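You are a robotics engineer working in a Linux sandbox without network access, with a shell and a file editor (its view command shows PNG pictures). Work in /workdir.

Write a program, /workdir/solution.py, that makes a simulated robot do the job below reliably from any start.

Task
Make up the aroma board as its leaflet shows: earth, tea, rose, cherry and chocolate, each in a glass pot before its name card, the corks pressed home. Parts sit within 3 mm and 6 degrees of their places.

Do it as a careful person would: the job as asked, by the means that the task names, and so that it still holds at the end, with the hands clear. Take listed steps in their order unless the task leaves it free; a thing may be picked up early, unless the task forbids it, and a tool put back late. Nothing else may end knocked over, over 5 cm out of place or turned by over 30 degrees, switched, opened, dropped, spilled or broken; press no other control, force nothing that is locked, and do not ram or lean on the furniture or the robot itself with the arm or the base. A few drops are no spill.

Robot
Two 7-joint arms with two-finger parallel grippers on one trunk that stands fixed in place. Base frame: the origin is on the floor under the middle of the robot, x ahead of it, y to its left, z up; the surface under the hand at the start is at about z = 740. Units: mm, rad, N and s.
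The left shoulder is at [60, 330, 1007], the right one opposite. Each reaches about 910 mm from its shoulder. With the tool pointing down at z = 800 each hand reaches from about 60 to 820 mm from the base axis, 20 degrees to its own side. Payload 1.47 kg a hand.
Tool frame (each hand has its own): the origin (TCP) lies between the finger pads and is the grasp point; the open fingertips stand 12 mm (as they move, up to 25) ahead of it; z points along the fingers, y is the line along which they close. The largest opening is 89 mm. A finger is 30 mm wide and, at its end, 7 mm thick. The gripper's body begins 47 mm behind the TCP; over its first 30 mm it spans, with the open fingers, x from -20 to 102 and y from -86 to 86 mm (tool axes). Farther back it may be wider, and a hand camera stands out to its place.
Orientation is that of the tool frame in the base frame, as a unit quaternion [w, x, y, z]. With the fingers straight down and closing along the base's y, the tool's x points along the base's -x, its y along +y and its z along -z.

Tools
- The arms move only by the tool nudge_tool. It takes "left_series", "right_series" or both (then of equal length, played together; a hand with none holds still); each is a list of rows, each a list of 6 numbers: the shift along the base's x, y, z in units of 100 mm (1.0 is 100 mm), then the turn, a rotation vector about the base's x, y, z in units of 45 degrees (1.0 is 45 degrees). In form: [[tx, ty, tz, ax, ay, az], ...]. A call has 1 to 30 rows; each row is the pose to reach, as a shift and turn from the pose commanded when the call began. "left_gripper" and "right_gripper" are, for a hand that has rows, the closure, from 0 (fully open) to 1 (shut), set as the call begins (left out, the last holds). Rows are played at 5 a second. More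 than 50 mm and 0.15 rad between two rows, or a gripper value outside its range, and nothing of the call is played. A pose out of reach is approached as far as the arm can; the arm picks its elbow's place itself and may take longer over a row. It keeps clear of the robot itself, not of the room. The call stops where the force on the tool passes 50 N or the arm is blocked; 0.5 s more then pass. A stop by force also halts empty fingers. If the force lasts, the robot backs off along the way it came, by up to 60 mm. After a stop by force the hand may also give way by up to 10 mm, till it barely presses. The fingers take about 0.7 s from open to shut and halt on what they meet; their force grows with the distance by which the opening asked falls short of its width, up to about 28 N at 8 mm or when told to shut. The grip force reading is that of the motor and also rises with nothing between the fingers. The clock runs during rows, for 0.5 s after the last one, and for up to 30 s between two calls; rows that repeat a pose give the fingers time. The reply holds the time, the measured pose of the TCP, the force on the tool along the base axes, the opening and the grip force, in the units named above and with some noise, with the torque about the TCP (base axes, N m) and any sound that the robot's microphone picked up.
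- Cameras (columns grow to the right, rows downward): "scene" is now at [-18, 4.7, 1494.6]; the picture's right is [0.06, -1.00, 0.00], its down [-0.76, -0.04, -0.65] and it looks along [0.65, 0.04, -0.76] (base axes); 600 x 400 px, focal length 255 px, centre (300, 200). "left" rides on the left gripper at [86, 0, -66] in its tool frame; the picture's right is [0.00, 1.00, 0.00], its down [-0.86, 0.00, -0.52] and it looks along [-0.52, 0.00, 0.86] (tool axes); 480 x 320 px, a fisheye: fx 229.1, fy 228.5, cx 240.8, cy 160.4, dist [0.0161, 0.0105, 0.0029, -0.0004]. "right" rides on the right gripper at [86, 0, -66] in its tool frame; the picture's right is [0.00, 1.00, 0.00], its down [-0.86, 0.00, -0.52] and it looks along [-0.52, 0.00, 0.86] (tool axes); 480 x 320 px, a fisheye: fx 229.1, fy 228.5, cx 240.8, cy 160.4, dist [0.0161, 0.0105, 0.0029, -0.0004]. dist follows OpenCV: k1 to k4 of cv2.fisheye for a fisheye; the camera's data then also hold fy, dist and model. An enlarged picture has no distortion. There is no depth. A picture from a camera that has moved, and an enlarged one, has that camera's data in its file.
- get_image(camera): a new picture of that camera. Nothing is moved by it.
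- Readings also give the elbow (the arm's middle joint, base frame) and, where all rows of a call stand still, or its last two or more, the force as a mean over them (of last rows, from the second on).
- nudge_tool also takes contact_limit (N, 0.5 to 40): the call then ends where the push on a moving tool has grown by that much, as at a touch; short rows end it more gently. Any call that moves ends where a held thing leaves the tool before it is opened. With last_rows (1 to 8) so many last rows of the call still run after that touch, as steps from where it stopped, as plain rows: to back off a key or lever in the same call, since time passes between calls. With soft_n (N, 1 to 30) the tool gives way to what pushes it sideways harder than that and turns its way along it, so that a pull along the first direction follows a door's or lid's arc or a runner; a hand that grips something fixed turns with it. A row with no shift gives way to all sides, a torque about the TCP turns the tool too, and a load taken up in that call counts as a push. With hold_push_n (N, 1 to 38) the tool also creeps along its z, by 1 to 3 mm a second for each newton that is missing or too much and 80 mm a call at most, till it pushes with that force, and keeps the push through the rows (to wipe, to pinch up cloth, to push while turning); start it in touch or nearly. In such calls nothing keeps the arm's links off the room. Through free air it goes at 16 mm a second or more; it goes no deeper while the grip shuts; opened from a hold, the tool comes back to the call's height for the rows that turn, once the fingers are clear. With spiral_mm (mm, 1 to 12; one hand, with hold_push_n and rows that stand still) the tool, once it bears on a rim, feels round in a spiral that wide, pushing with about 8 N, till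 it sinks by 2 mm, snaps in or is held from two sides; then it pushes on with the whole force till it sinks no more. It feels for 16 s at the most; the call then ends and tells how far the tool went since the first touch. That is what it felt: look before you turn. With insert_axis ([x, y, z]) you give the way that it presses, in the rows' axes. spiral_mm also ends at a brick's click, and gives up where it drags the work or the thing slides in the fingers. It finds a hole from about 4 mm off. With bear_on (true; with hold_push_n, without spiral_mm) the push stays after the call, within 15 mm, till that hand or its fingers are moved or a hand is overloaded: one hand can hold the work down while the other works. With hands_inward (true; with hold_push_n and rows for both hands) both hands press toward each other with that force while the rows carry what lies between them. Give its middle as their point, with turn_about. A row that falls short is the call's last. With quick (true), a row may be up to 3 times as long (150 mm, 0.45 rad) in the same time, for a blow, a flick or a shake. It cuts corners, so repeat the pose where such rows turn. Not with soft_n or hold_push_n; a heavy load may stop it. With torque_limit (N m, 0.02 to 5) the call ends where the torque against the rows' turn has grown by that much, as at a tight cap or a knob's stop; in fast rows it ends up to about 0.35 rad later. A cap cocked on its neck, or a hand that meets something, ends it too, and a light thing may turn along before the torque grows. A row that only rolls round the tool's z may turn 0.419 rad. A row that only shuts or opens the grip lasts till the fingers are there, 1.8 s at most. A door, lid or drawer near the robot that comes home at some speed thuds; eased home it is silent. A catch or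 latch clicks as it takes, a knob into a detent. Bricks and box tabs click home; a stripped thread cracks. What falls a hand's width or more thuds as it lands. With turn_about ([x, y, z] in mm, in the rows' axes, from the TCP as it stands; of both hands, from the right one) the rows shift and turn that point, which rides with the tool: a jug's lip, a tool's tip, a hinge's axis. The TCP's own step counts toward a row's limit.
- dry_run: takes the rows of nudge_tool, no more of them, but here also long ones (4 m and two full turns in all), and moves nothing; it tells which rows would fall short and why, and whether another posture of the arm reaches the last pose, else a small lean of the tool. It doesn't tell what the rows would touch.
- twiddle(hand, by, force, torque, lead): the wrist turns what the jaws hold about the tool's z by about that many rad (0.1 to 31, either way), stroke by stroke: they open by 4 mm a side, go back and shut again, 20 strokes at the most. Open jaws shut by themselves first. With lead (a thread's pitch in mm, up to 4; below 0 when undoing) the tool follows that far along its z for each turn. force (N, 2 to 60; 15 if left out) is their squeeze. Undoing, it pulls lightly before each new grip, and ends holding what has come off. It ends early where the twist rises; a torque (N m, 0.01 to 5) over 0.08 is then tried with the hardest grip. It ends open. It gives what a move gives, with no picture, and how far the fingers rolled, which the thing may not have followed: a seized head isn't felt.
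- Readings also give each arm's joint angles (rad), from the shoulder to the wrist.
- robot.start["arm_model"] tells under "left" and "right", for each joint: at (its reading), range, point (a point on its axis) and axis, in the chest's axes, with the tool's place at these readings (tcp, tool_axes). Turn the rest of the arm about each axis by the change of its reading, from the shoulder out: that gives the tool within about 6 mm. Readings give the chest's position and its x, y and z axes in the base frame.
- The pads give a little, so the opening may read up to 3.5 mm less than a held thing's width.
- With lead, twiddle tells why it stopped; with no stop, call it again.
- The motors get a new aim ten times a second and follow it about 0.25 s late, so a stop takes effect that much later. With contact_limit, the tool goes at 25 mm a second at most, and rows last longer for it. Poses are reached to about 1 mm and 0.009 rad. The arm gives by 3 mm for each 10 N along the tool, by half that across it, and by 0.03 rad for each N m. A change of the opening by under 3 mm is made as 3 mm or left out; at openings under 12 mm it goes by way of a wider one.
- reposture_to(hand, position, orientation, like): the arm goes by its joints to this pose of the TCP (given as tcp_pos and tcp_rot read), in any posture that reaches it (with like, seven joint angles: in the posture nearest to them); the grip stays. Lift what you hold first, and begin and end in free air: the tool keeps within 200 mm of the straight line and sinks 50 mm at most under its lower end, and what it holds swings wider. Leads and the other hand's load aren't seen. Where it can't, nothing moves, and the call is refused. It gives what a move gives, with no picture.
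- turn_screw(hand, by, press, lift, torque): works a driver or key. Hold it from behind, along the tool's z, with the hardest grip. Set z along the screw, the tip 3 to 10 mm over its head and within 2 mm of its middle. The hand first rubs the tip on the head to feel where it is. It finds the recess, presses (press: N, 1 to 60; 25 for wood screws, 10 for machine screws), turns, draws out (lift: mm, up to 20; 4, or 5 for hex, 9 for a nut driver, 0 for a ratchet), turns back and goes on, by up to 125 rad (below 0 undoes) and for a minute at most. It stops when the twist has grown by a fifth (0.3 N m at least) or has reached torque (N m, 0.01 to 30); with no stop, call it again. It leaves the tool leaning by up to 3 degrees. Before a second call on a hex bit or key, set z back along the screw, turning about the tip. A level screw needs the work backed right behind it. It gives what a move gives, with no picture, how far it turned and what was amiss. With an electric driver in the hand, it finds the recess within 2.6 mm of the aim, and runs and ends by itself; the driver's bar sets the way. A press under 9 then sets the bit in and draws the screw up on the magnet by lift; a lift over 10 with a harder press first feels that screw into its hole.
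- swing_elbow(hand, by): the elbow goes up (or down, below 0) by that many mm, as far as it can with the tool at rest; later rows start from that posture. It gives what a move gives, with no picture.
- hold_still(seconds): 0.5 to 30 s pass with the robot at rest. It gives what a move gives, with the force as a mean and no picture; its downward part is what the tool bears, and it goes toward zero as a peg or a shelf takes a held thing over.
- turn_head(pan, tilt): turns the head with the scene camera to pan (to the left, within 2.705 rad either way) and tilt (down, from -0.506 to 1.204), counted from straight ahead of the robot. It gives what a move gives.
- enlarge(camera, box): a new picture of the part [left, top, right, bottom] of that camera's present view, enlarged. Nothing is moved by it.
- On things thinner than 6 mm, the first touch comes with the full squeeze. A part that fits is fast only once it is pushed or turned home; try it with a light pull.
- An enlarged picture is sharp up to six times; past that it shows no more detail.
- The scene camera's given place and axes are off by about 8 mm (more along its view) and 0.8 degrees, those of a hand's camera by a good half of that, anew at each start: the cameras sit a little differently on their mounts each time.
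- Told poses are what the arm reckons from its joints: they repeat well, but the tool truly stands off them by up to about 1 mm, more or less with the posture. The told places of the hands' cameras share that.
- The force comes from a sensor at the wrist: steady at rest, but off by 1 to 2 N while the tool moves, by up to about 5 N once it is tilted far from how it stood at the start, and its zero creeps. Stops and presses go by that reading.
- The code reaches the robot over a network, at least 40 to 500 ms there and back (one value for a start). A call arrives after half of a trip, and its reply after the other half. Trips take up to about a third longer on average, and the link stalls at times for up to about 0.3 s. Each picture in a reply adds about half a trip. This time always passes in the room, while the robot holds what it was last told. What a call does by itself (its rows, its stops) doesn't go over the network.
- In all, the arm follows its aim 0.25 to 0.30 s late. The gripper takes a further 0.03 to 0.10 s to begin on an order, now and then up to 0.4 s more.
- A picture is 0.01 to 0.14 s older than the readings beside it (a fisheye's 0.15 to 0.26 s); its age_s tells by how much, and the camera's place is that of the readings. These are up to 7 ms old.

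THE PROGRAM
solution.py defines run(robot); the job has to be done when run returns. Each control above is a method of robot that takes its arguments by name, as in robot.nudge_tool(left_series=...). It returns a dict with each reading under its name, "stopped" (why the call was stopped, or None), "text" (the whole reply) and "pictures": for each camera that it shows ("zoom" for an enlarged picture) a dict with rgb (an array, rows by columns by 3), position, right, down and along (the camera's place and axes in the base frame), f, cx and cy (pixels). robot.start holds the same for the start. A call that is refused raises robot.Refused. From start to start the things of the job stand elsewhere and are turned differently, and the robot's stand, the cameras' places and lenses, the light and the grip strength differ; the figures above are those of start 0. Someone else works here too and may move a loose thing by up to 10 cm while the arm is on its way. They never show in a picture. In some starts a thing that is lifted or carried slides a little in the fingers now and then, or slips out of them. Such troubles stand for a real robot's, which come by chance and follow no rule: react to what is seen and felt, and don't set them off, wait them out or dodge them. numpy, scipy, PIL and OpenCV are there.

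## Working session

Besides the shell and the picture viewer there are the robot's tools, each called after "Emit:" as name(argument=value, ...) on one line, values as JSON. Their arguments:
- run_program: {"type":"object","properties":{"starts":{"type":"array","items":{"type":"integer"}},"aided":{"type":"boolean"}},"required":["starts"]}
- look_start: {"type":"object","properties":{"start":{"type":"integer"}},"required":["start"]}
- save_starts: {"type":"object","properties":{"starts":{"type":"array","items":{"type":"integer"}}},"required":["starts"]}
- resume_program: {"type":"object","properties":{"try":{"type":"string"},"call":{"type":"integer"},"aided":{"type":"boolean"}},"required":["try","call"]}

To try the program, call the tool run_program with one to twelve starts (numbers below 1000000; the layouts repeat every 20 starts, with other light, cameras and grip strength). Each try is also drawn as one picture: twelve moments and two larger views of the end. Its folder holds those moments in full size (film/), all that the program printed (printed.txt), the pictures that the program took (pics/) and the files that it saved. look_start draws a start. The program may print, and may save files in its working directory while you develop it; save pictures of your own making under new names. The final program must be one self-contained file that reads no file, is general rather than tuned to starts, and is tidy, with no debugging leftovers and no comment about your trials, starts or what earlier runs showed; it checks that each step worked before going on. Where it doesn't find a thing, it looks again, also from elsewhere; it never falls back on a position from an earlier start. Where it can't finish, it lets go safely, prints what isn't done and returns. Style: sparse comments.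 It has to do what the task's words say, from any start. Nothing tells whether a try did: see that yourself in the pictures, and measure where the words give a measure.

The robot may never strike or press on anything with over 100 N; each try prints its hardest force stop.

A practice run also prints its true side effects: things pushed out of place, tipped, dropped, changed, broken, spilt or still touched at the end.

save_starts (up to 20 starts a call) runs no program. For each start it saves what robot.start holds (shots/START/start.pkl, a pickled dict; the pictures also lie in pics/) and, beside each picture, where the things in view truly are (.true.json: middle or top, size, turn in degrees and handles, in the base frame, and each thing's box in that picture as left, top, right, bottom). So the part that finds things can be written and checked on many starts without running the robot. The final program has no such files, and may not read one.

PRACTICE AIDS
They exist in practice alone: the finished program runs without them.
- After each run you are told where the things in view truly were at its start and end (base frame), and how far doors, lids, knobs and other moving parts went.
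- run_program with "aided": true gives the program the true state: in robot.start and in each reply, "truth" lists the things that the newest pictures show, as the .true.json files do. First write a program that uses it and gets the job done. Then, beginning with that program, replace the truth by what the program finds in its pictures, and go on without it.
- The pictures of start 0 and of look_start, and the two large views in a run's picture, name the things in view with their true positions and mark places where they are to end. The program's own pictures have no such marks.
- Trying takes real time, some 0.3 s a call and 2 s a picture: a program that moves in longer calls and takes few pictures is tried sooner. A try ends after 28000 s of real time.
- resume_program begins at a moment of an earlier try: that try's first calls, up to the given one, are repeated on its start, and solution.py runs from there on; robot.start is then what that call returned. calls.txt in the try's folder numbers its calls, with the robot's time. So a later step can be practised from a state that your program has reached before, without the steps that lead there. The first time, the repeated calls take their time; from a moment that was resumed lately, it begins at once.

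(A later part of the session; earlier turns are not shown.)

```bash
cd /workdir; cat src/d_arm.py src/e_plan.py
```

```text
# ---------------------------------------------------------------- the arms

FULL_OPENING = 88.9
CAMERA = Pose(np.array([86., 0, -66]), np.array([[0, 1, 0], [-.854, 0, -.52], [-.52, 0, .854]]).T)
EASY_POSTURE = [-.4, -.1, 0., 1.9, 0., 1.3, 0.]


class Setback(Exception):
    """A step didn't work; it may be tried again."""


def tool_turn(lean, heading):
    """Fingers down and leaning forward, the camera on the far side."""
    return turn(Z, heading) @ turn(Y, -lean) @ np.diag([1., -1, -1])


def heading_of(R):
    ahead = np.cross(Z, R[:, 1])
    return np.degrees(np.arctan2(ahead[1], ahead[0]))


def tip_length(opening):
    """How far the fingertips stand ahead of the tool's origin."""
    return np.sqrt(55 ** 2 - (opening / 2 - 9) ** 2) - 30


def finger(opening, side):
    w, tip = opening / 2, tip_length(opening)
    parts = [shell([-15, w, tip - 12], [15, w + 7, tip], 7.5), shell([-15, w, tip - 42], [15, w + 14, tip - 13], 15)]
    return np.vstack(parts) * [1, side, 1]


@lru_cache(maxsize=200)
def gripper(opening):
    """Points on the gripper, its camera and the wrist, in the tool's frame."""
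    w, tip = opening / 2, tip_length(opening)
    links = [shell([-18, -w - out, tip - back], [18, w + out, tip - back], 14) for out, back in ((31, 60), (46, 75))]
    body = [shell([-23, -50, -47], [33, 50, -47], 14), shell([-55, -50, -85], [70, 50, -85], 18),
            shell([70, -25, -100], [102, 25, -58], 17), *(circle(55, z, 12)[0] for z in (-130, -180, -240))]
    return np.vstack([finger(opening, -1), finger(opening, 1), *links, *body])


def way_out(tool):
    """Upward, in the plane between the fingers."""
    return unit(Z - tool.R[2, 1] * tool.R[:, 1])


def part_way(a, b, share):
    return Pose(a.p + (b.p - a.p) * share, spin(rotvec(b.R @ a.R.T) * share) @ a.R)


def between(a, b, step, turn_step=6.5):
    """Poses from a (left out) to b in even steps."""
    count = max(1, int(np.ceil(max(length(b.p - a.p) / step, apart(a, b) / turn_step))))
    return [part_way(a, b, k / count) for k in range(1, count + 1)]


def along(poses, step, turn_step=6.5):
    return [p for a, b in zip(poses, poses[1:]) for p in between(a, b, step, turn_step)]


class Hand:
    def __init__(self, robot, side):
        self.robot, self.side, self.sign = robot, side, 1 if side == 'left' else -1
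        self.shoulder = np.array(robot.start['chest position']) + [60, 330 * self.sign, 0]
        self.home = Pose(np.array([520., 520 * self.sign, 1060]), tool_turn(5, 20 * self.sign))
        self.mount = np.zeros(7)
        self.load, self.snapped = None, False
        self.note(robot.start)
        self.aim = self.pose

    def note(self, reply):
        w, x, y, z = reply[self.side + '_tcp_rot']
        self.pose = Pose(np.array(reply[self.side + '_tcp_pos']), Rotation.from_quat([x, y, z, w]).as_matrix())
        self.force = np.array(reply[self.side + '_wrist_force'])
        self.opening = reply[self.side + '_gripper_width']
        self.squeeze = reply[self.side + '_grasp_force']
        self.joints = np.array(reply[self.side + '_joint angles'])
        self.snapped |= 'snap' in str(reply.get('heard', ''))

    def strain(self, tool):
        """A cost that grows as a pose nears the ends of the arm's reach; infinite beyond them."""
        wrist = tool.p - 247 * tool.R[:, 2]
        v, out = wrist - self.shoulder, tool.p - self.shoulder
        ahead = v @ tool.R[:, 2]
        reach = np.hypot(ahead, length(v - ahead * tool.R[:, 2]) - 76)
        twist = (heading_of(tool.R) - np.degrees(np.arctan2(out[1], out[0])) + 180) % 360 - 180
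        near_trunk = np.hypot(wrist[0], max(abs(wrist[1]) - 250, 0)) < 190
        if not 230 < reach < 634 or abs(twist) > 158 or near_trunk or tool.p[1] * self.sign < -330:
            return np.inf
        return ((reach - 450) / 150) ** 4 + (twist / 70) ** 2

    def twisted(self):
        return (abs(self.joints[[0, 2, 4, 6]]) > [1.7, 1.9, 2.2, 2.6]).any()

    def series(self, poses):
        rows = [np.r_[(p.p - self.aim.p) / 100, rotvec(p.R @ self.aim.R.T) / (np.pi / 4)].tolist() for p in poses]
        return {self.side + '_series': rows}

    def reaches(self, waypoints):
        reply = self.robot.dry_run(**self.series(along([self.aim, *waypoints], 80, 17)[-30:]))
        return 'every row is in reach' in reply

    def play(self, poses, opening=None, **options):
        """Plays rows and keeps track of the commanded pose. Returns why it stopped, or None."""
        if opening is not None:
            options[self.side + '_gripper'] = float(np.clip(1 - opening / FULL_OPENING, 0, 1))
        for i in range(0, len(poses), 30):
            rows = poses[i:i + 30]
            reply = self.robot.nudge_tool(**self.series(rows), **options)
            self.note(reply)
            if reply['stopped']:
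                line = along([self.aim, *rows], .3, .3)
                on_line = min(line, key=lambda p: length(p.p - self.pose.p))
                self.aim = on_line if "row's line" in reply['stopped'] else self.pose
                return reply['stopped']
            self.aim = rows[-1]
        return None

    def arrived(self):
        """Whether the tool is where it was sent. After a stop the commanded pose is only roughly known,
        so what is left over corrects it."""
        there = length(self.pose.p - self.aim.p) < 6 and apart(self.pose, self.aim) < 3
        self.aim = part_way(self.aim, self.pose, .4) if there else self.pose
        return there

    def move(self, goal, opening=None, wary=False):
        """A straight move through free air, which has to arrive. A wary one is slow and stops at a touch."""
        for _ in range(2):
            rows = between(self.aim, goal, 6 if wary else 18 if self.load else 36)
            stopped = self.play(rows + rows[-1:], opening, **({'contact_limit': 4} if wary else {}))
            if self.load and not self.holds():
                raise Setback(f'the {self.load.kind} has slipped out')
            if stopped:
                raise Setback(stopped.split(';')[0])
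            if self.arrived():
                return
        raise Setback(f'the {self.side} hand fell short')

    def settle(self, goal):
        """Moves to goal and takes out what the motors leave over."""
        self.move(goal, wary=length(goal.p - self.aim.p) > 5)
        for _ in range(2):
            if length((goal.p - self.pose.p)[:2]) > .7:
                self.move(goal)

    def rise(self, height):
        """Goes straight up to that height, as far as the arm can."""
        if height > self.aim.p[2] + 2:
            rows = between(self.aim, self.aim.shifted((height - self.aim.p[2]) * Z), 18 if self.load else 30)
            self.play(rows + rows[-1:])
            self.arrived()

    def feel(self, by, limit=3., step=4.):
        """Moves slowly until something is touched. Returns whether it was."""
        stopped = self.play(between(self.aim, self.aim.shifted(by), step), contact_limit=limit)
        if stopped and 'force' not in stopped:
            raise Setback(stopped.split(';')[0])
        return bool(stopped)

    def set_opening(self, opening):
        self.play([self.aim] * 3, opening)

    def grip(self, width):
        """Closes in small steps, just until the fingers hold."""
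        for opening in np.arange(width - 3, width - 14, -3.2):
            self.set_opening(opening)
            if self.opening > opening + 1.2 and self.squeeze > 8:
                break

    def holds(self):
        return self.opening > 12 and self.squeeze > 5

    def let_go(self, wider, up):
        self.load = None
        self.set_opening(self.opening + wider)
        self.move(self.aim.shifted(up * way_out(self.aim)))

    def reposture(self, pose):
        x, y, z, w = Rotation.from_matrix(pose.R).as_quat().tolist()
        try:
            reply = self.robot.reposture_to(hand=self.side, position=pose.p.tolist(), orientation=[w, x, y, z],
                                            like=EASY_POSTURE)
        except self.robot.Refused:
            return False
        self.note(reply)
        there = not reply['stopped'] and length(self.pose.p - pose.p) < 8
        self.aim = pose if there else self.pose
        return there

    def look(self, at, half=120):
        """An enlarged picture about a point. Empty fingers are masked in it."""
        ray = (self.pose @ CAMERA).into(at)
        pixel = 229 * np.radians(angle(ray, Z)) * unit(ray[:2]) + [240, 160]
        u, v = np.clip(pixel, half, np.array([480, 320]) - half).astype(int).tolist()
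        picture = self.robot.enlarge(camera=self.side, box=[u - half, v - half, u + half, v + half])
        view = View(picture['pictures']['zoom'], self.mount)
        if not self.load:
            self.mask(view)
        return view

    def mask(self, view):
        for side in (-1, 1):
            view.hide(self.pose.out(finger(self.opening + 2 * bool(self.load), side) * [1.15, 1, 1] + Z))
        if self.load:
            view.hide(self.held().hull())

    def held(self):
        return replace(self.load, pose=self.pose @ self.load.pose)


# ---------------------------------------------------------------- planning

HEADINGS = np.arange(-180, 180, 15)
SEAT_HEIGHT = {'card': 40., 'pot': 26., 'aroma': 16., 'cork': 54.}
RIM_OVER_AROMA = 36.
GRAZE = 5.  # by this much the ground may stop the fingertips short beside a fallen card


def seat_of(board, kind, index):
    place = np.array([SLOT_X * (kind == 'card'), (2 - index) * PITCH, SEAT_HEIGHT[kind] - SEAT_DEPTH])
    return board.pose @ Pose(place, np.eye(3))


class Room:
    """Distances to what stands on the table. Nothing there overhangs, so straight up is always free."""

    def __init__(self, site, things):
        self.site = site
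        self.posts = [(h.p[:2], 12 * h.R[:2, 1], 11, site.mat.p[2] + 13) for h in site.holders]
        for t in things:
            if t.kind != 'card':
                long, radius = t.axis * t.half[2] * (t.kind != 'aroma'), t.half[0] + (t.kind == 'aroma')
            elif t.axis[2] > .9:
                long, radius = t.pose.R[:, 1] * t.half[1], 3 + t.half[2] * length(t.axis[:2])
            else:
                long, radius = t.axis * (t.half[2] - 14), t.half[1] + 3
            self.posts.append((t.p[:2], long[:2], radius, t.hull()[:, 2].max()))
        self.skyline = max([site.mat.p[2]] + [t.hull()[:, 2].max() for t in things
                                              if t.kind != 'card' and site.beyond_board(t.p) > 0])

    def aside(self, points):
        """For each thing, how far the points lie beside it, and its height."""
        for middle, long, radius, height in self.posts:
            v = points[:, :2] - middle
            yield length(v - np.clip(v @ long / (long @ long + 1e-6), -1, 1)[:, None] * long) - radius, height

    def leaflet(self, points):
        """How far the points lie before the leaflet, which leans back behind the mat, and beside it."""
        x, y, z = self.site.mat.pose.into(points).T
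        return MAT_HALF[0] + 20 + .2 * z - x, abs(y) - 220

    def clearance(self, points):
        site, top, z = self.site, self.site.board.p[2], points[:, 2]
        gaps = [z - top + BOARD_THICKNESS + MAT_THICKNESS, np.maximum(*self.leaflet(points)),
                np.maximum(site.beyond_mat(points), z - top + BOARD_THICKNESS),
                np.maximum(site.beyond_board(points), z - top)]
        low = points[z < top + 100]
        gaps += [np.maximum(aside, low[:, 2] - height) for aside, height in self.aside(low)]
        return min(gap.min(initial=30) for gap in gaps)

    def rise(self, points, margin):
        """How far the points have to go up to keep that margin."""
        floor = self.site.ground(points, margin)
        for aside, height in self.aside(points):
            floor = np.maximum(floor, height * (aside < margin))
        before, beside = self.leaflet(points)
        return max((floor + margin - points[:, 2]).max(), (5 * (margin - before[beside < margin])).max(initial=0))


@dataclass
class Plan:
    cost: float
    hand: Hand
    pick: Pose
    grip: Pose  # the thing in the tool's frame
    width: float
    opening: float
    put: Pose = None
    aside: bool = False


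def settled(thing):
    """The thing with a tidy frame: a round one upright if it nearly is, else with its y axis level."""
    tilt, (x, y, _) = angle(thing.axis, Z), thing.axis
    if thing.kind == 'card':
        return thing
    R = np.eye(3) if thing.kind == 'aroma' or tilt < 7 else turn(Z, np.degrees(np.arctan2(y, x))) @ turn(Y, tilt)
    return replace(thing, pose=Pose(thing.p, R))


def turns_of(kind):
    """The turns about its axis that leave such a thing as it is."""
    return (0, 180) if kind == 'card' else HEADINGS


def holds_on(thing):
    """Ways to hold a thing: the tool's turn against it, and choices of a cost, a height on the thing's axis,
    how far the fingertips reach past that, and how far off their middle it lies."""
    def leaning(leans, best, places):
        return [(tool_turn(lean, 0), [(((lean - best) / 20) ** 2 + cost, *place) for cost, *place in places])
                for lean in leans]
    if thing.kind == 'pot':
        return leaning((-45, -35, -20, -5, 5, 15, 25, 35, 45), 18, [(0, 25, 23, 0)])
    if thing.kind == 'cork':
        return leaning((-45, -30, -15, 0, 10, 20, 30, 38), 12, [(0, 1.5, 0, 0)])
    if thing.kind == 'aroma':
        return [hold for lean in (0, 10, 20, 30) for hold in leaning([lean], 10, [
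            (i + abs(off) / 2, 0, depth, off or -min(lean / 3, 6))
            for i, depth in enumerate((6, 4, 2.5)) for off in (0, -8, 8)])]
    if not fallen(thing):
        return leaning((25, 30, 35, 40), 30, [(0, 38, 23, 0)])
    holds = leaning((-30, -15, 0, 15, 30, 40), 10, [(1, 38, 23, 0), (2, 38, 13, 0)])
    for lean in (68, 76, 90, 105, 120):
        depth = 5.5 / np.sin(np.radians(lean)) - 15 * abs(np.tan(np.radians(90 - lean)))
        holds += [(tool_turn(lean, 0), [(height <= 0, height, depth, 0)]) for height in (16, 0, -22)]
        holds += [(turn(X, side) @ tool_turn(lean, 0), [(2, 0, depth, 0)]) for side in (-90, 90)]
    return holds


def width_along(thing, direction):
    if thing.kind == 'card':
        return 2 * abs(direction @ thing.pose.R) @ thing.half
    return 2 * thing.half[1] if thing.rim is None else np.ptp(thing.rim @ direction)


def crowding(gap):
    return np.inf if gap < 1.2 else (max(6 - gap, 0) / 2) ** 2


def grasps(thing, hand, room, keep=None):
    """The best way to take the thing for each hold. keep: a pose of the tool to stay near."""
    found = []
    for hold, places in holds_on(thing):
        options = []
        for heading in turns_of(thing.kind):
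            frame = thing.pose @ Pose(np.zeros(3), turn(Z, heading))
            R = frame.R @ hold
            if R[2, 2] > -.42 or abs(R[2, 1]) > .45:
                continue
            width = width_along(thing, R[:, 1])
            for cost, height, depth, off in places:
                pick = Pose(frame.out(height * Z) - R @ [off, 0, tip_length(width) - depth], R)
                cost += (hand.strain(pick) + (heading_of(R) / 120) ** 2 + (R[2, 1] / .2) ** 2
                         + (width - 2 * thing.half[1]) / 3 * (thing.kind == 'aroma')
                         + (apart(pick, keep) / 30 if keep else 0))
                options.append((cost, pick, frame, width))
        best = None
        for cost, pick, frame, width in sorted(options, key=lambda o: o[0]):
            if cost >= (best.cost if best else np.inf):
                break
            for extra, margin in ((0, 14), (1.5, 8)):
                opening = min(width + margin, FULL_OPENING)
                points = np.vstack([gripper(round(width)), gripper(round(opening))])
                points = pick.out(points) + GRAZE * Z * (points[:, 2:] > 0) * fallen(thing)
                total = cost + extra + crowding(room.clearance(points))
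                if total < (best.cost if best else np.inf):
                    best = Plan(total, hand, pick, pick.inverse() @ frame, width, opening)
        if best:
            found.append(best)
    return found


def putting(kind, seat, hand, grip, width, room, lift=0.):
    """The cost and the tool's pose to bring a thing, held like that, to a seat."""
    best, points = (np.inf, None), gripper(min(round(width) + 8, 89))
    for heading in turns_of(kind):
        tool = seat @ Pose(np.zeros(3), turn(Z, heading)) @ grip.inverse()
        cost = hand.strain(tool) + (heading_of(tool.R) / 60) ** 2
        if cost < best[0] and abs(tool.R[2, 1]) < .45:
            cost += crowding(room.clearance(tool.out(points) + lift * Z))
            best = min(best, (cost, tool), key=lambda o: o[0])
    return best


def best_plan(kind, ways, seat, room, aside=False):
    """The cheapest of these ways to take a thing that also gets it to the seat, or None."""
    best, lift = None, GRAZE if aside else RIM_OVER_AROMA + 20 if kind == 'aroma' else 0
    for way in sorted(ways, key=lambda w: w.cost):
        if best and way.cost > best.cost:
            break
        if aside or kind == 'card' or way.grip.R[0, 2] > -.1:
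            cost, put = putting(kind, seat, way.hand, way.grip, way.width, room, lift)
            if way.cost + cost < (best.cost if best else np.inf):
                best = replace(way, cost=way.cost + cost, put=put, aside=aside)
    return best


def free_spots(room, near, radius):
    """Level places with space about them that both hands reach, the nearest first."""
    site, spots = room.site, grid([380, -260], [740, 261], 20).reshape(-1, 3)
    spots = spots[(abs(site.beyond_mat(spots)) > radius + 4) & (site.beyond_board(spots) > radius + 16)]
    spots[:, 2] = site.ground(spots)
    rings = np.vstack([circle(r, 9, 16)[0] for r in (radius / 2, radius + 10)])
    return sorted((s for s in spots if room.clearance(s + rings) > 8), key=lambda s: length(s - near) + abs(s[1]))


def plan_aside(thing, ways, room):
    """A plan that puts the thing down where it can be taken in a better way: a card flat with its top
    away from the robot, a round thing upright or, failing that, on its side."""
    flat = [turn(Z, yaw) @ turn(Y, 90) for yaw in (0, -45, 45, -90, 90)]
    spots = free_spots(room, thing.p, 46 if thing.kind == 'card' else 30)[:18:3] if ways else []
    for R in flat + [turn(Y, 62)] if thing.kind == 'card' else [np.eye(3)] + [R @ turn(Y, 180) for R in flat]:
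        height = -replace(thing, pose=Pose(np.zeros(3), R)).hull()[:, 2].min()
        plans = [best_plan(thing.kind, ways, Pose(spot + height * Z, R), room, aside=True) for spot in spots]
        plan = min(filter(None, plans), key=lambda p: p.cost, default=None)
        if plan:
            return replace(plan, cost=plan.cost + 20)
    return None


def vantage(hand, at, room, distance=225., lean=28., heading=0., normal=None):
    """The tool's pose for a look at a point, or at a face with that normal, from above; or None."""
    options = []
    for a in (5, 15, 25, 35, 45, 55, 62):
        for b in HEADINGS:
            R = tool_turn(a, b)
            ray = R @ turn(Y, 8) @ CAMERA.R[:, 2]
            tool = Pose(at - distance * ray - R @ CAMERA.p, R)
            cost = hand.strain(tool) + ((a - lean) / 12) ** 2 + (((b - heading + 180) % 360 - 180) / 40) ** 2
            options.append((cost + (0 if normal is None else 100 * max(.42 - abs(ray @ normal), 0)), tool))
    points = gripper(FULL_OPENING)
    return next((tool for cost, tool in sorted(options, key=lambda o: o[0])
                 if cost < np.inf and room.clearance(tool.out(points)) > 14), None)


def route(hand, goal, room, opening):
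    """Waypoints to goal that keep the gripper and its load clear. A load goes round the board rather
    than high over it, so that it can't fall far."""
    start, board = hand.aim, room.site.board.pose
    points = np.vstack([gripper(round(hand.opening)), gripper(round(opening))])
    points = points[(points @ start.R[2] < 140) | (points @ goal.R[2] < 140)]
    detours = [[]]
    if hand.load:
        points = np.vstack([points, hand.load.hull()[::2] - 6 * start.R[2]])
        for lane in (BOARD_FRONT - 55, BOARD_BACK + 28):
            a, b = (board.out(board.into(pose.p) * Y + lane * X) for pose in (start, goal))
            detours += [[a], [b], [a, b]]
    options = []
    for detour in detours:
        places = np.array([start.p, *detour, goal.p]) * [1, 1, 0]
        covered = np.cumsum(np.r_[0, length(np.diff(places, axis=0)) + 1e-3])
        poses = [Pose(p, part_way(start, goal, s / covered[-1]).R) for p, s in zip(places, covered)]
        swept = np.vstack([pose.out(points) for pose in [poses[0], *along(poses, 15)]])
        z = max(room.rise(swept, 11), room.skyline + 4 - swept[:, 2].min(), min(start.p[2], goal.p[2]))
        if all(hand.strain(pose.shifted(z * Z)) < np.inf for pose in poses[1:-1]):
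            options.append((z + .08 * covered[-1] + 3 * len(detour), z, poses))
    _, z, poses = min(options, key=lambda o: o[0])
    path = [pose.shifted(z * Z) for pose in poses]
    return path[int(z < start.p[2] + 2):len(path) - int(z < goal.p[2] + 2)] + [goal]
```

```bash
cd /workdir; cat src/f_job.py
```

```text
# ---------------------------------------------------------------- keeping track of the table

STEPS = ('card', 'pot', 'aroma', 'cork')


def rim_of(view, thing):
    """The silhouette of a lumpy thing, as points about its middle."""
    points, tangents, style = outline(thing, view.eye)
    normals, offsets, weight, _ = view.measure(points, tangents, style, 4)
    offsets = median_filter(offsets * (weight > .3), 5, mode='wrap')
    return points + normals * offsets[:, None] - thing.p


def overlap(a, b):
    return length(a.p - b.p) < .7 * (min(a.half[1], 18) + min(b.half[1], 18)) + 4 * (a.kind == b.kind)


class Bench:
    """The robot at the table: what stands where, and how to get about."""

    def __init__(self, robot):
        self.robot = robot
        self.hands = [Hand(robot, 'left'), Hand(robot, 'right')]
        self.head, self.head_mount = None, np.zeros(7)
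        self.site = None
        self.loose = []
        self.done = set()  # (kind, index of the seat)
        self.ghosts = []  # what a closer look didn't bear out
        self.upset = set()  # kinds of which one may have fallen over

    def seat(self, kind, index):
        return seat_of(self.site.board, kind, index)

    def seated(self):
        return [standing(kind, self.seat(kind, i)) for kind, i in sorted(self.done) if kind != 'aroma']

    def room(self, without=None):
        return Room(self.site, [t for t in self.loose if t is not without] + self.seated())

    def vacant(self, kind):
        return [i for i in range(len(NAMES)) if (kind, i) not in self.done]

    def park(self, *hands):
        for hand in hands:
            if length(hand.aim.p - hand.home.p) > 8:
                hand.rise(TABLE_Z + 230)
                if not hand.reposture(hand.home):
                    hand.move(hand.home)

    def travel(self, hand, goal, opening=None):
        self.park(*(other for other in self.hands if other is not hand))
        room, width = self.room(), opening or hand.opening
        path = route(hand, goal, room, width)
        if (hand.twisted() and not hand.load and apart(goal, hand.aim) > 20) or not hand.reaches(path):
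            hand.rise(TABLE_Z + 240)
            if not hand.reposture(goal.shifted(max(TABLE_Z + 240 - goal.p[2], 0) * Z)):
                self.park(hand)
            path = route(hand, goal, room, width)
        for pose in path[:-1]:
            hand.move(pose, opening)
        sinking = length((goal.p - hand.aim.p)[:2]) < 6 and goal.p[2] < hand.aim.p[2] - 2
        hand.move(goal, opening, sinking and bool(hand.load or room.clearance(goal.out(gripper(round(width)))) < 20))

    def view_of(self, hand, at, half, *how):
        """Takes the hand's camera to a vantage on a point and looks at it."""
        tool = vantage(hand, at, self.room(), *how)
        if not tool:
            raise Setback(f'the {hand.side} hand gets no good view')
        self.travel(hand, tool, FULL_OPENING)
        return hand.look(at, half)

    def nearer_hand(self, at):
        return min(self.hands, key=lambda hand: length(at - hand.shoulder))

    def head_view(self, middle, half):
        """The scene camera's picture of a part of the table."""
        pixels = self.head.project(middle + corners([*-half, 0], [*half, 0]))
        size = np.array(self.head.blind.shape[::-1])
        half = size / 2 * min((np.ptp(pixels, axis=0) / size).max(), 1)
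        middle = np.clip((pixels.min(0) + pixels.max(0)) / 2, half, size - half)
        box = np.r_[middle - half, middle + half].round().astype(int).tolist()
        return View(self.robot.enlarge(camera='scene', box=box)['pictures']['zoom'], self.head_mount)

    def find_site(self):
        for pan in (None, 0., .5, -.5):
            if pan is not None:
                self.robot.turn_head(pan=pan, tilt=.87)
            self.head = View(self.robot.get_image(camera='scene')['pictures']['scene'], self.head_mount)
            mat = find_mat(self.head)
            if mat:
                site, view = Site(mat), self.head_view(mat.p, MAT_HALF + 20)
                site.board = find_board(view, site)
                if site.board:
                    self.site = site
                    return view
        raise Setback('the board is nowhere to be seen')

    def calibrate(self, hand):
        """Finds the board and the hand camera's true mounting together, from several sides."""
        board, views = self.site.board, []
        near = np.clip(board.pose.into(hand.shoulder)[1], -2 * PITCH, 2 * PITCH)
        far = near - hand.sign * 2 * PITCH
        for y, lean, heading, distance in ((near, 25, 0, 270), (near, 25, 45, 200), (near, 5, -60, 230),
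                                           (far, 35, -30, 200), (far, 55, -15, 270), (near, 35, -75, 200)):
            with suppress(Setback):
                at = board.pose.out(np.array([20, y, 0]))
                views.append(self.view_of(hand, at, 120, distance, lean, heading * hand.sign))
        if len(views) < 3:
            raise Setback(f"the {hand.side} hand can't see the board")
        board = board_near(views[0], board, 25)
        for reach in (12, 5, 2):
            board = fit(views, board, [20, 20, 6, .01, .01, 3], reach, mount=hand.mount)
        if board.support < .45:
            hand.mount[:] = 0
            raise Setback("the board doesn't fit the hand camera's pictures")
        self.site.board = board

    def align_head(self, view):
        """Corrects the scene camera so that it sees the board where the hands found it."""
        board = self.site.board
        seen = board_near(view, board, 25, [20, 20, 20, .01, .01, 3])
        self.head_mount[:3] += view.pose.R.T @ (board.p - seen.p)
        view.correct(self.head_mount)
        fit([view], board, [.01] * 6, 6, mount=self.head_mount)
        self.head.correct(self.head_mount)
        mat = find_mat(view) or self.site.mat
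        mat.pose.p[2] = board.p[2] - BOARD_THICKNESS
        self.site.mat = fit([view], mat, [20, 20, .01, .01, .01, 2], 8)

    def prepare(self):
        self.park(*self.hands)
        view = self.find_site()
        self.loose = self.things_in(view, self.site.mat.p, MAT_HALF + 20)
        for hand in self.hands:
            self.calibrate(hand)
        self.align_head(view)
        self.survey()
        self.site.holders = tuple(t.pose for t in self.loose if t.kind == 'card')

    def things_in(self, view, middle, half, kinds=STEPS):
        for thing in self.seated() + [t for t in self.loose if t.kind not in kinds]:
            view.hide(thing.hull())
        found = find_things(view, self.site, [kind for kind in kinds if self.vacant(kind)], middle, half, self.upset)
        return [settled(t) for t in found
                if t.quality > .75 or not any(t.kind == ghost.kind and overlap(t, ghost) for ghost in self.ghosts)]

    def survey(self):
        """Takes stock from the head: of each kind, no more things than are still to be placed."""
        self.park(*self.hands)
        found, half = [], np.array([260, 230])
        for y in (0, -360, 360):
            middle = self.site.mat.pose.out(np.array([-50, y, 10]))
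            view = self.head_view(middle, half)
            if y == 0:
                board = board_near(view, self.site.board, 110)
                if board.support > .3 and length(board.p - self.site.board.p) > 5:
                    self.site.board = board
            found += self.things_in(view, middle, half - [20, 10])
        kept = [replace(t, quality=min(t.quality, max([.62] + [f.quality for f in found if overlap(f, t)])))
                for t in self.loose if t.close]
        for thing in sorted(found, key=lambda t: -t.quality):
            if not any(overlap(thing, other) for other in kept):
                kept.append(thing)
        self.loose = []
        for kind in STEPS:
            things, seats = sorted((t for t in kept if t.kind == kind), key=lambda t: -t.quality), self.vacant(kind)
            self.loose += name_them(things, [NAMES[i] for i in seats]) if kind in TINTS else things[:len(seats)]

    def take_in(self, found):
        """Brings the loose things up to date with what a hand's camera found."""
        for new in found:
            old = [t for t in self.loose if overlap(t, new)]
            if new.quality > max((t.quality - .25 * (t.kind == new.kind) for t in old), default=.55):
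                self.loose = [t for t in self.loose if t not in old] + [replace(new, close=True)]

    def scan(self, at, kind, *how):
        """Looks over a part of the table with the nearer hand."""
        with suppress(Setback):
            view = self.view_of(self.nearer_hand(at), at, 150, *how)
            self.take_in(self.things_in(view, at, 170, {kind, 'pot', 'cork', 'aroma'}))

    def sweep_places(self, near):
        places = [self.site.mat.pose.out(np.array([x, y * side, 10.])) for side in (1, -1) for x, y in (
            (-190, 90), (90, 90), (100, 330), (-150, 330), (-340, 150), (-20, 520), (-260, 520))]
        return sorted(places, key=lambda place: length(place - near))
```

```bash
cd /workdir; cat src/g_job.py
```

```text
# ---------------------------------------------------------------- the job

ENTRY_DEPTH = {'card': SEAT_DEPTH, 'pot': SEAT_DEPTH, 'cork': PLUG_LENGTH}
NUDGES = np.array([(0, 0), (0, 0), (1, 0), (-1, 0), (0, 1), (0, -1), (1, 1), (-1, -1), (1, -1), (-1, 1), (2, 0), (-2, 0)])


class Job(Bench):
    def __init__(self, robot):
        super().__init__(robot)
        self.pressed = set()
        self.lost = None

    # ------------------------------------------------------------ choosing

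    def plan(self, thing, index, hands, keep=None):
        room = self.room(thing)
        ways = [way for hand in hands for way in grasps(thing, hand, room, keep)]
        return best_plan(thing.kind, ways, self.seat(thing.kind, index), room) or plan_aside(thing, ways, room)

    def choose(self, kind, index):
        """The thing for this seat and its plan. Of like things, the other seats get their share."""
        things, seats = [t for t in self.loose if t.kind == kind], [index]
        if kind in TINTS:
            named = name_them(things, [NAMES[i] for i in self.vacant(kind)])
            things = [t for t in named if t.name == NAMES[index]]
        else:
            seats += [i for i in self.vacant(kind) if i != index]
        plans = [[self.plan(t, i, self.hands) for t in things] for i in seats]
        costs = np.array([[p.cost + 10 * max(.75 - t.quality, 0) + 8 * t.tries if p else 200
                           for p, t in zip(row, things)] for row in plans])
        costs[0] = 1.5 * costs[0] - 250
        for i, j in zip(*linear_sum_assignment(costs)):
            if i == 0 and plans[0][j]:
                return things[j], plans[0][j]
        return None

    def look_for(self, lost):
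        """Looks for a thing about the place where it was last known to be."""
        self.upset.add(lost.kind)
        at = np.r_[lost.p[:2], self.site.ground(lost.p) + 10]
        for how in ((280, 20, 0), (280, 25, 60), (280, 25, -60)):
            self.scan(at, lost.kind, *how)
            if sum(t.kind == lost.kind and t.quality > .6 for t in self.loose) >= len(self.vacant(lost.kind)):
                return
        for index in self.vacant(lost.kind):
            seat = self.seat(lost.kind, index)
            if length((seat.p - at)[:2]) < 100 and lost.name in ('', NAMES[index]):
                self.inspect(self.nearer_hand(seat.p), lost.kind, index)
        self.survey()

    def search(self, kind, index):
        """Looks ever more closely until there is a thing for this seat, and a way to take it."""
        known = [t.p for t in self.loose if t.kind == kind and t.name in ('', NAMES[index])]
        looks = [self.survey] + [partial(self.scan, at, kind, 240, 30) for at in known]
        looks += [partial(self.scan, at, kind, 300, 35) for at in self.sweep_places(self.seat(kind, index).p)]
        choice = self.choose(kind, index)
        while looks and not choice:
            self.upset.add(kind)
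            looks.pop(0)()
            choice = self.choose(kind, index)
        if not choice:
            self.ghosts = []
        return choice

    # ------------------------------------------------------------ picking up

    def spot(self, hand, guess, heading):
        """Looks at a thing from above and finds it, also if it has been moved."""
        normal = guess.pose.R[:, 0] if guess.kind == 'card' else guess.axis if abs(guess.axis[2]) < .5 else None
        view = self.view_of(hand, guess.p, 130, 225, 50 if guess.sunk else 30, heading, normal)
        self.loose.remove(guess)
        found = self.things_in(view, guess.p, 140, {guess.kind, 'pot', 'cork', 'aroma'})
        like = [t for t in found if t.kind == guess.kind and (t.quality > .58 or t.support > .6)]
        if guess.kind in TINTS:
            like = [t for t in like if t.likeness[NAMES.index(guess.name)] > max(.08, .6 * t.likeness.max())]
        else:
            like = [t for t in like if not any(overlap(t, other) for other in self.loose)]
        thing = min(like, key=lambda t: length(t.p - guess.p) - 150 * t.quality, default=None)
        self.take_in([t for t in found if t is not thing and t.kind != 'card'])
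        if not thing:
            self.ghosts.append(guess)
            self.lost = guess
            raise Setback(f"the {guess.kind} isn't where it was")
        thing = replace(thing, name=guess.name, close=True, tries=guess.tries + 1)
        if thing.kind == 'card':
            thing = pin_down([view], thing, self.site)
        if thing.kind == 'aroma':
            thing.rim = rim_of(view, thing)
        self.loose = [t for t in self.loose if not overlap(t, thing)] + [thing]
        return thing, view

    def confirm(self, hand, thing, first):
        """Pins the thing down with a second look from just above it."""
        views = [first, hand.look(thing.p, 110)]
        seen = pin_down(views, thing, self.site)
        if seen.support < .4 or follows(views[1], seen) < .4:
            raise Setback(f'the {thing.kind} has moved')
        rest = np.r_[seen.p[:2], self.site.ground(seen.p) + HALF[thing.kind][2]]
        if angle(seen.axis, Z) < 7 and abs(seen.p[2] - rest[2]) < 4:
            upright = Pose(rest, swing(seen.axis, Z) @ seen.pose.R)
            seen = fit(views, seen, [8, 8, .3, .3, .3, 10], 2, prior=upright)
        thing.pose, thing.scale = settled(seen).pose, seen.scale

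    def fetch(self, guess, plan, index):
        hand, heading = plan.hand, heading_of(plan.pick.R)
        thing, first = self.spot(hand, guess, heading)
        plan = self.plan(thing, index, [hand])
        above = plan.pick.shifted(58 * way_out(plan.pick)) if plan else vantage(hand, thing.p, self.room(), 190, 10, heading + 60)
        if above:
            self.travel(hand, above, min(plan.opening + 12, FULL_OPENING) if plan else None)
            self.confirm(hand, thing, first)
            plan = self.plan(thing, index, [hand], above)
        if not plan:
            raise Setback(f"the {hand.side} hand can't take the {thing.kind} there")
        up = way_out(plan.pick)
        if apart(plan.pick, hand.aim) > 8 or length(np.cross(plan.pick.p - hand.aim.p, up)) > 15:
            self.travel(hand, plan.pick.shifted(58 * up), plan.opening)
        hand.move(plan.pick.shifted(38 * up), plan.opening)
        self.close_on(hand, thing, plan)
        self.loose.remove(thing)
        hand.load = replace(thing, pose=plan.grip.shifted((plan.pick.p - hand.pose.p) @ hand.pose.R * [1, 0, 1]), sunk=0)
        hand.move(hand.aim.shifted(20 * up), wary=True)
        return plan

    def close_on(self, hand, thing, plan):
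        """Lowers the fingers round the thing and shuts them. Beside a fallen card they feel for the ground."""
        up, growth = way_out(plan.pick), tip_length(plan.width) - tip_length(plan.opening) + .3
        beyond = (growth + 1.5) * fallen(thing)
        if hand.feel(plan.pick.p - beyond * up - hand.aim.p, 4, 2.5 if fallen(thing) else 4):
            if (hand.pose.p - plan.pick.p) @ up > 3 + 2 * fallen(thing):
                raise Setback(f'the fingers met something beside the {thing.kind}')
            hand.move(hand.aim.shifted((growth if fallen(thing) else 1) * up))
        elif beyond:
            hand.move(plan.pick)
        hand.grip(plan.width)
        if abs(hand.opening - plan.width) > (7 if thing.kind == 'aroma' else 3) or not hand.holds():
            hand.set_opening(plan.opening)
            raise Setback(f'the {thing.kind} is not between the fingers')

    # ------------------------------------------------------------ putting in

    def check_load(self, hand, view):
        """Measures how the thing sits in the fingers, as it may have slid or turned."""
        expected, across = hand.held(), hand.pose.R[:, 1]
        level = unit(np.cross(across, Z))
        frame, skew = np.c_[level, across, np.cross(level, across)], 4 if expected.kind == 'card' else 1
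        turns = [turn(across, pitch) @ turn(expected.axis, yaw)
                 for pitch in range(-27, 28, 3) for yaw in ((-6, 0, 6) if expected.kind == 'card' else (0,))]
        seen = seek([view], expected, lattice(12, 0, 15, step=1.5) @ frame.T, turns, [6, 1, 6, .4, 8, skew], frame)
        slid, turned = abs(seen.p[2] - expected.p[2]) > 2.8, angle(seen.axis, expected.axis) > 3.5
        play = [6, 1, 6 if slid or turned else .8, .4, 8 if turned else 1.5, skew]
        seen = fit([view], seen, play, 1.5, frame, expected.pose)
        if seen.support > .5:
            hand.load = replace(seen, pose=hand.pose.inverse() @ seen.pose)

    def find_seat(self, view, kind, index):
        """Where the thing has to go, as this picture shows it; or None."""
        if kind in ('aroma', 'cork'):
            seat = self.seat(kind, index)
            pot = seek([view], Thing('pot', self.seat('pot', index)), lattice(8, 8, 0, step=2), [np.eye(3)],
                       [6, 6, 1, .5, .5, .01])
            return seat.shifted((pot.pose.out(RIM_Z * Z) - seat.p) * [1, 1, 0]) if pot.support > .5 else None
        for thing in self.seated():
            if thing.kind == 'card':
                view.hide(thing.hull())
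        board = fit([view], self.site.board, [4, 4, 1, .01, .01, .5], 4)
        if board.support < .6:
            board = max(board, board_near(view, board, 28), key=lambda b: b.support)
        if board.support < .45:
            return None
        self.site.board = board
        return self.seat(kind, index)

    def approach(self, hand, index):
        """Brings the thing next to its seat and measures both in one picture. Returns the tool's pose to seat it."""
        kind, room = hand.load.kind, self.room()
        lift = RIM_OVER_AROMA + 30 if kind == 'aroma' else ENTRY_DEPTH[kind] + 18
        _, put = putting(kind, self.seat(kind, index), hand, hand.load.pose, hand.opening, room, lift * (kind == 'aroma'))
        if not put:
            raise Setback(f"the {kind} can't be put in as it is held")
        ahead = unit(np.cross(Z, put.R[:, 1]))
        camera = put.R @ (CAMERA.p - hand.load.p) @ ahead
        beside = put.shifted(lift * Z - (np.copysign(12, camera) if kind == 'card' else max(camera - 5, 52)) * ahead)
        points = beside.out(np.vstack([gripper(round(hand.opening)), hand.load.hull() - 6 * beside.R[2]]))
        self.travel(hand, beside.shifted(max(room.rise(points, 11), 0) * Z))
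        view = hand.look(hand.pose.out(np.array([0 if camera < 0 else 25, 0, 35])), 135)
        if kind != 'aroma':
            self.check_load(hand, view)
        hand.mask(view)
        seat, held = self.find_seat(view, kind, index), hand.held()
        if not seat:
            self.survey()
            raise Setback(f'the seat for the {kind} is not where it was')
        if kind == 'card':
            righting = seat.R @ turn(Z, 180 * (held.pose.R[:, 0] @ seat.R[:, 0] < 0)) @ held.pose.R.T
        else:
            righting = swing(held.axis, Z) if kind != 'aroma' else np.eye(3)
        R = righting @ hand.pose.R
        return Pose(seat.p - R @ hand.load.p, R)

    def drop_in(self, hand, index):
        """Holds the aroma in its pot's mouth, the fingertips just clear of the rim."""
        tool = self.approach(hand, index)
        rim = self.seat('aroma', index).p[2] + RIM_OVER_AROMA
        tool = tool.shifted((rim + 2.5 - tool.out(gripper(round(hand.opening)))[:, 2].min()) * Z)
        self.travel(hand, tool)
        hand.settle(tool)

    def insert(self, hand, index):
        """Lowers the thing into its seat; where it meets the seat's edge, it looks again and tries next to that."""
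        kind = hand.load.kind
        depth = ENTRY_DEPTH[kind]
        for nudge in NUDGES * (.8 if kind == 'card' else 1.5):
            home = self.approach(hand, index)
            start = home.shifted(np.r_[nudge, depth + 9])
            self.travel(hand, start)
            hand.settle(start)
            hand.snapped = False
            hand.feel(-(depth + 14) * Z, step=1.3 if kind == 'card' else 2.5)
            if 3.5 < hand.pose.p[2] - home.p[2] < depth - 3.5:
                hand.feel((home.p[2] - 8 - hand.aim.p[2]) * Z, 6, 2)
            if hand.pose.p[2] - home.p[2] < depth / 2:
                return
            hand.rise(start.p[2])
        raise Setback(f"the {kind} doesn't go in")

    def set_down(self, hand, put):
        """Puts the held thing down, with the tool at put."""
        self.travel(hand, put.shifted(16 * Z))
        hand.feel(-30 * Z, step=2.5)
        hand.move(hand.aim.shifted(.5 * Z))
        self.upset.add(hand.load.kind)
        self.loose.append(settled(replace(hand.held(), close=True)))
        hand.let_go(10, 50)

    def put_away(self, hand):
        """Frees a hand: on a free spot or, if there is none, right where it is."""
        way = Plan(0, hand, hand.aim, hand.load.pose, hand.opening, hand.opening)
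        plan = plan_aside(hand.held(), [way], self.room())
        self.set_down(hand, plan.put if plan else hand.aim.shifted(self.room().rise(hand.held().hull(), 0) * Z))

    def press(self, hand, cork):
        """Presses a cork with the fingertips until it snaps, keeping the push upright."""
        room, points, options = self.room(), gripper(14), []
        for lean in (0, 10, 20, 30):
            for heading in HEADINGS:
                R = tool_turn(lean, heading)
                tool = Pose(cork.pose.out(cork.half[2] * Z) - R @ [-15 * (lean > 0), 0, tip_length(14)], R)
                options.append((hand.strain(tool) + lean / 8 + apart(tool, hand.aim) / 60, tool))
        tool = next((t for cost, t in sorted(options, key=lambda o: o[0])
                     if cost < np.inf and room.clearance(t.out(points) + 6 * Z) > 3), None)
        if not tool:
            return False
        self.travel(hand, tool.shifted(20 * Z), 14)
        hand.settle(tool.shifted(6 * Z))
        rest, firm = hand.force, False
        for _ in range(20 * hand.feel(-12 * Z)):
            push = hand.force - rest
            firm = hand.snapped or push[2] > 40
            if firm:
                break
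            hand.play([hand.aim.shifted(np.r_[np.clip(.6 * push[:2], -3, 3), -3])] * 3)
        hand.play(between(hand.aim, Pose(hand.pose.p + 2 * Z, hand.aim.R), 8))
        hand.move(tool.shifted(45 * Z))
        return firm

    # ------------------------------------------------------------ checking

    def seen_seated(self, view, kind, index):
        """The thing in its seat as a picture shows it, or None."""
        seat = standing(kind, self.seat(kind, index), NAMES[index])
        if kind == 'aroma':
            seen = seek([view], seat, lattice(8, 8, 0, step=1), [np.eye(3)], [6, 6, 1.5, .01, .01, 2])
            return seen if seen.support > .5 and length(seen.p - seat.p) < 12 else None
        for thing in self.seated():
            if kind == 'card' and thing.kind != 'card':
                view.hide(thing.hull())
        seen = seek([view], seat, lattice(4, 4, 0, step=1), [np.eye(3)], [6, 6, 3, 4, 4, 2])
        off = seen.p - seat.p
        return seen if seen.support > .6 and max(length(off[:2]), abs(off[2])) < 5 and angle(seen.axis, Z) < 7 else None

    def inspect(self, hand, kind, index, from_here=False):
        """Looks whether a thing sits in its seat, and notes that."""
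        at = self.seat(kind, index).p
        seen = from_here and self.seen_seated(hand.look(at, 100), kind, index)
        for lean, heading in ((45 if kind == 'card' else 25, heading_of(hand.aim.R)), (35, -30 * hand.sign)):
            seen = seen or self.seen_seated(self.view_of(hand, at, 100, 200, lean, heading), kind, index)
        self.done = self.done | {(kind, index)} if seen else self.done - {(kind, index)}
        if seen:
            self.loose = [t for t in self.loose if not (t.kind == kind and overlap(t, seen))]
        return seen

    def review(self):
        """Looks at every card and cork once more."""
        for index in range(len(NAMES)):
            at = self.seat('cork', index).p + 25 * X
            hand = self.nearer_hand(at)
            with self.trying(f'{NAMES[index]}, last look'):
                view = self.view_of(hand, at, 100, 210, 42)
                for kind in ('cork', 'card'):
                    if (kind, index) in self.done and not self.seen_seated(view, kind, index):
                        self.inspect(hand, kind, index)

    def undone(self):
        missing = [f'{NAMES[i]} {kind}' for kind in STEPS for i in self.vacant(kind)]
        return missing + [f'pressing the {NAMES[i]} cork' for i in self.unpressed()]

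    def unpressed(self):
        return [i for kind, i in sorted(self.done) if kind == 'cork' and i not in self.pressed]

    # ------------------------------------------------------------ the whole

    @contextmanager
    def trying(self, what):
        """After a setback: notes what has been lost and brings the hands up into free air."""
        try:
            yield
        except (Setback, self.robot.Refused) as setback:
            print(f'{what}: {setback}')
            for hand in self.hands:
                if hand.load and not hand.holds():
                    self.lost, hand.load = hand.held(), None
                hand.rise(TABLE_Z + 140)

    def put_in(self, hand, index):
        kind = hand.load.kind
        (self.drop_in if kind == 'aroma' else self.insert)(hand, index)
        self.lost = hand.held()
        hand.let_go(8, 40)
        seen = self.inspect(hand, kind, index, from_here=kind != 'aroma')
        if not seen:
            raise Setback(f'the {kind} is not seated')
        self.lost = None
        if kind == 'cork':
            self.pressed.discard(index)
            if self.press(hand, seen):
                self.pressed.add(index)

    def place(self, kind, index):
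        """Fills one seat. A thing that twice fails to go in is put down and taken anew."""
        refusals = 0
        for _ in range(7):
            with self.trying(f'{NAMES[index]} {kind}'):
                hand = next((hand for hand in self.hands if hand.load), None)
                if self.lost:
                    lost, self.lost = self.lost, None
                    self.look_for(lost)
                if (kind, index) in self.done:
                    break
                if not hand:
                    choice = self.search(kind, index)
                    if not choice:
                        print(f'{NAMES[index]} {kind}: none is within reach')
                        break
                    plan, refusals = self.fetch(*choice, index), 0
                    hand = plan.hand
                    if plan.aside:
                        self.set_down(hand, plan.put)
                if hand.load:
                    refusals += 1
                    self.put_in(hand, index) if refusals < 3 else self.put_away(hand)
        self.free_hands()

    def free_hands(self):
        for hand in self.hands:
            with self.trying('putting down'):
                if hand.load:
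                    self.put_away(hand)
            with self.trying('letting go'):
                if hand.load:
                    hand.feel(-120 * Z)
                    self.lost = hand.held()
                    hand.let_go(10, 50)

    def press_rest(self):
        for hand in self.hands:
            for index in self.unpressed():
                with self.trying(f'pressing the {NAMES[index]} cork'):
                    cork, hand.snapped = self.inspect(hand, 'cork', index), False
                    if cork and self.press(hand, cork):
                        self.pressed.add(index)

    def make_up(self):
        for _ in range(3):
            with self.trying('getting ready'):
                self.prepare()
                break
        else:
            return
        for _ in range(2):
            for before, kind in zip((None, None, 'pot', 'aroma'), STEPS):
                for index in 2 * self.vacant(kind):
                    if index in self.vacant(kind) and (before is None or (before, index) in self.done):
                        self.place(kind, index)
                if kind != 'cork':
                    with self.trying('taking stock'):
                        self.survey()
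            self.press_rest()
            self.review()
            if not self.undone():
                break


def run(robot):
    job = Job(robot)
    try:
        job.make_up()
    except Exception as error:
        print(f'Giving up: {error!r}')
    job.free_hands()
    with job.trying('clearing the hands'):
        job.park(*job.hands)
    print('Not done: ' + ', '.join(job.undone()) if job.undone() else 'The aroma board is made up.')
```

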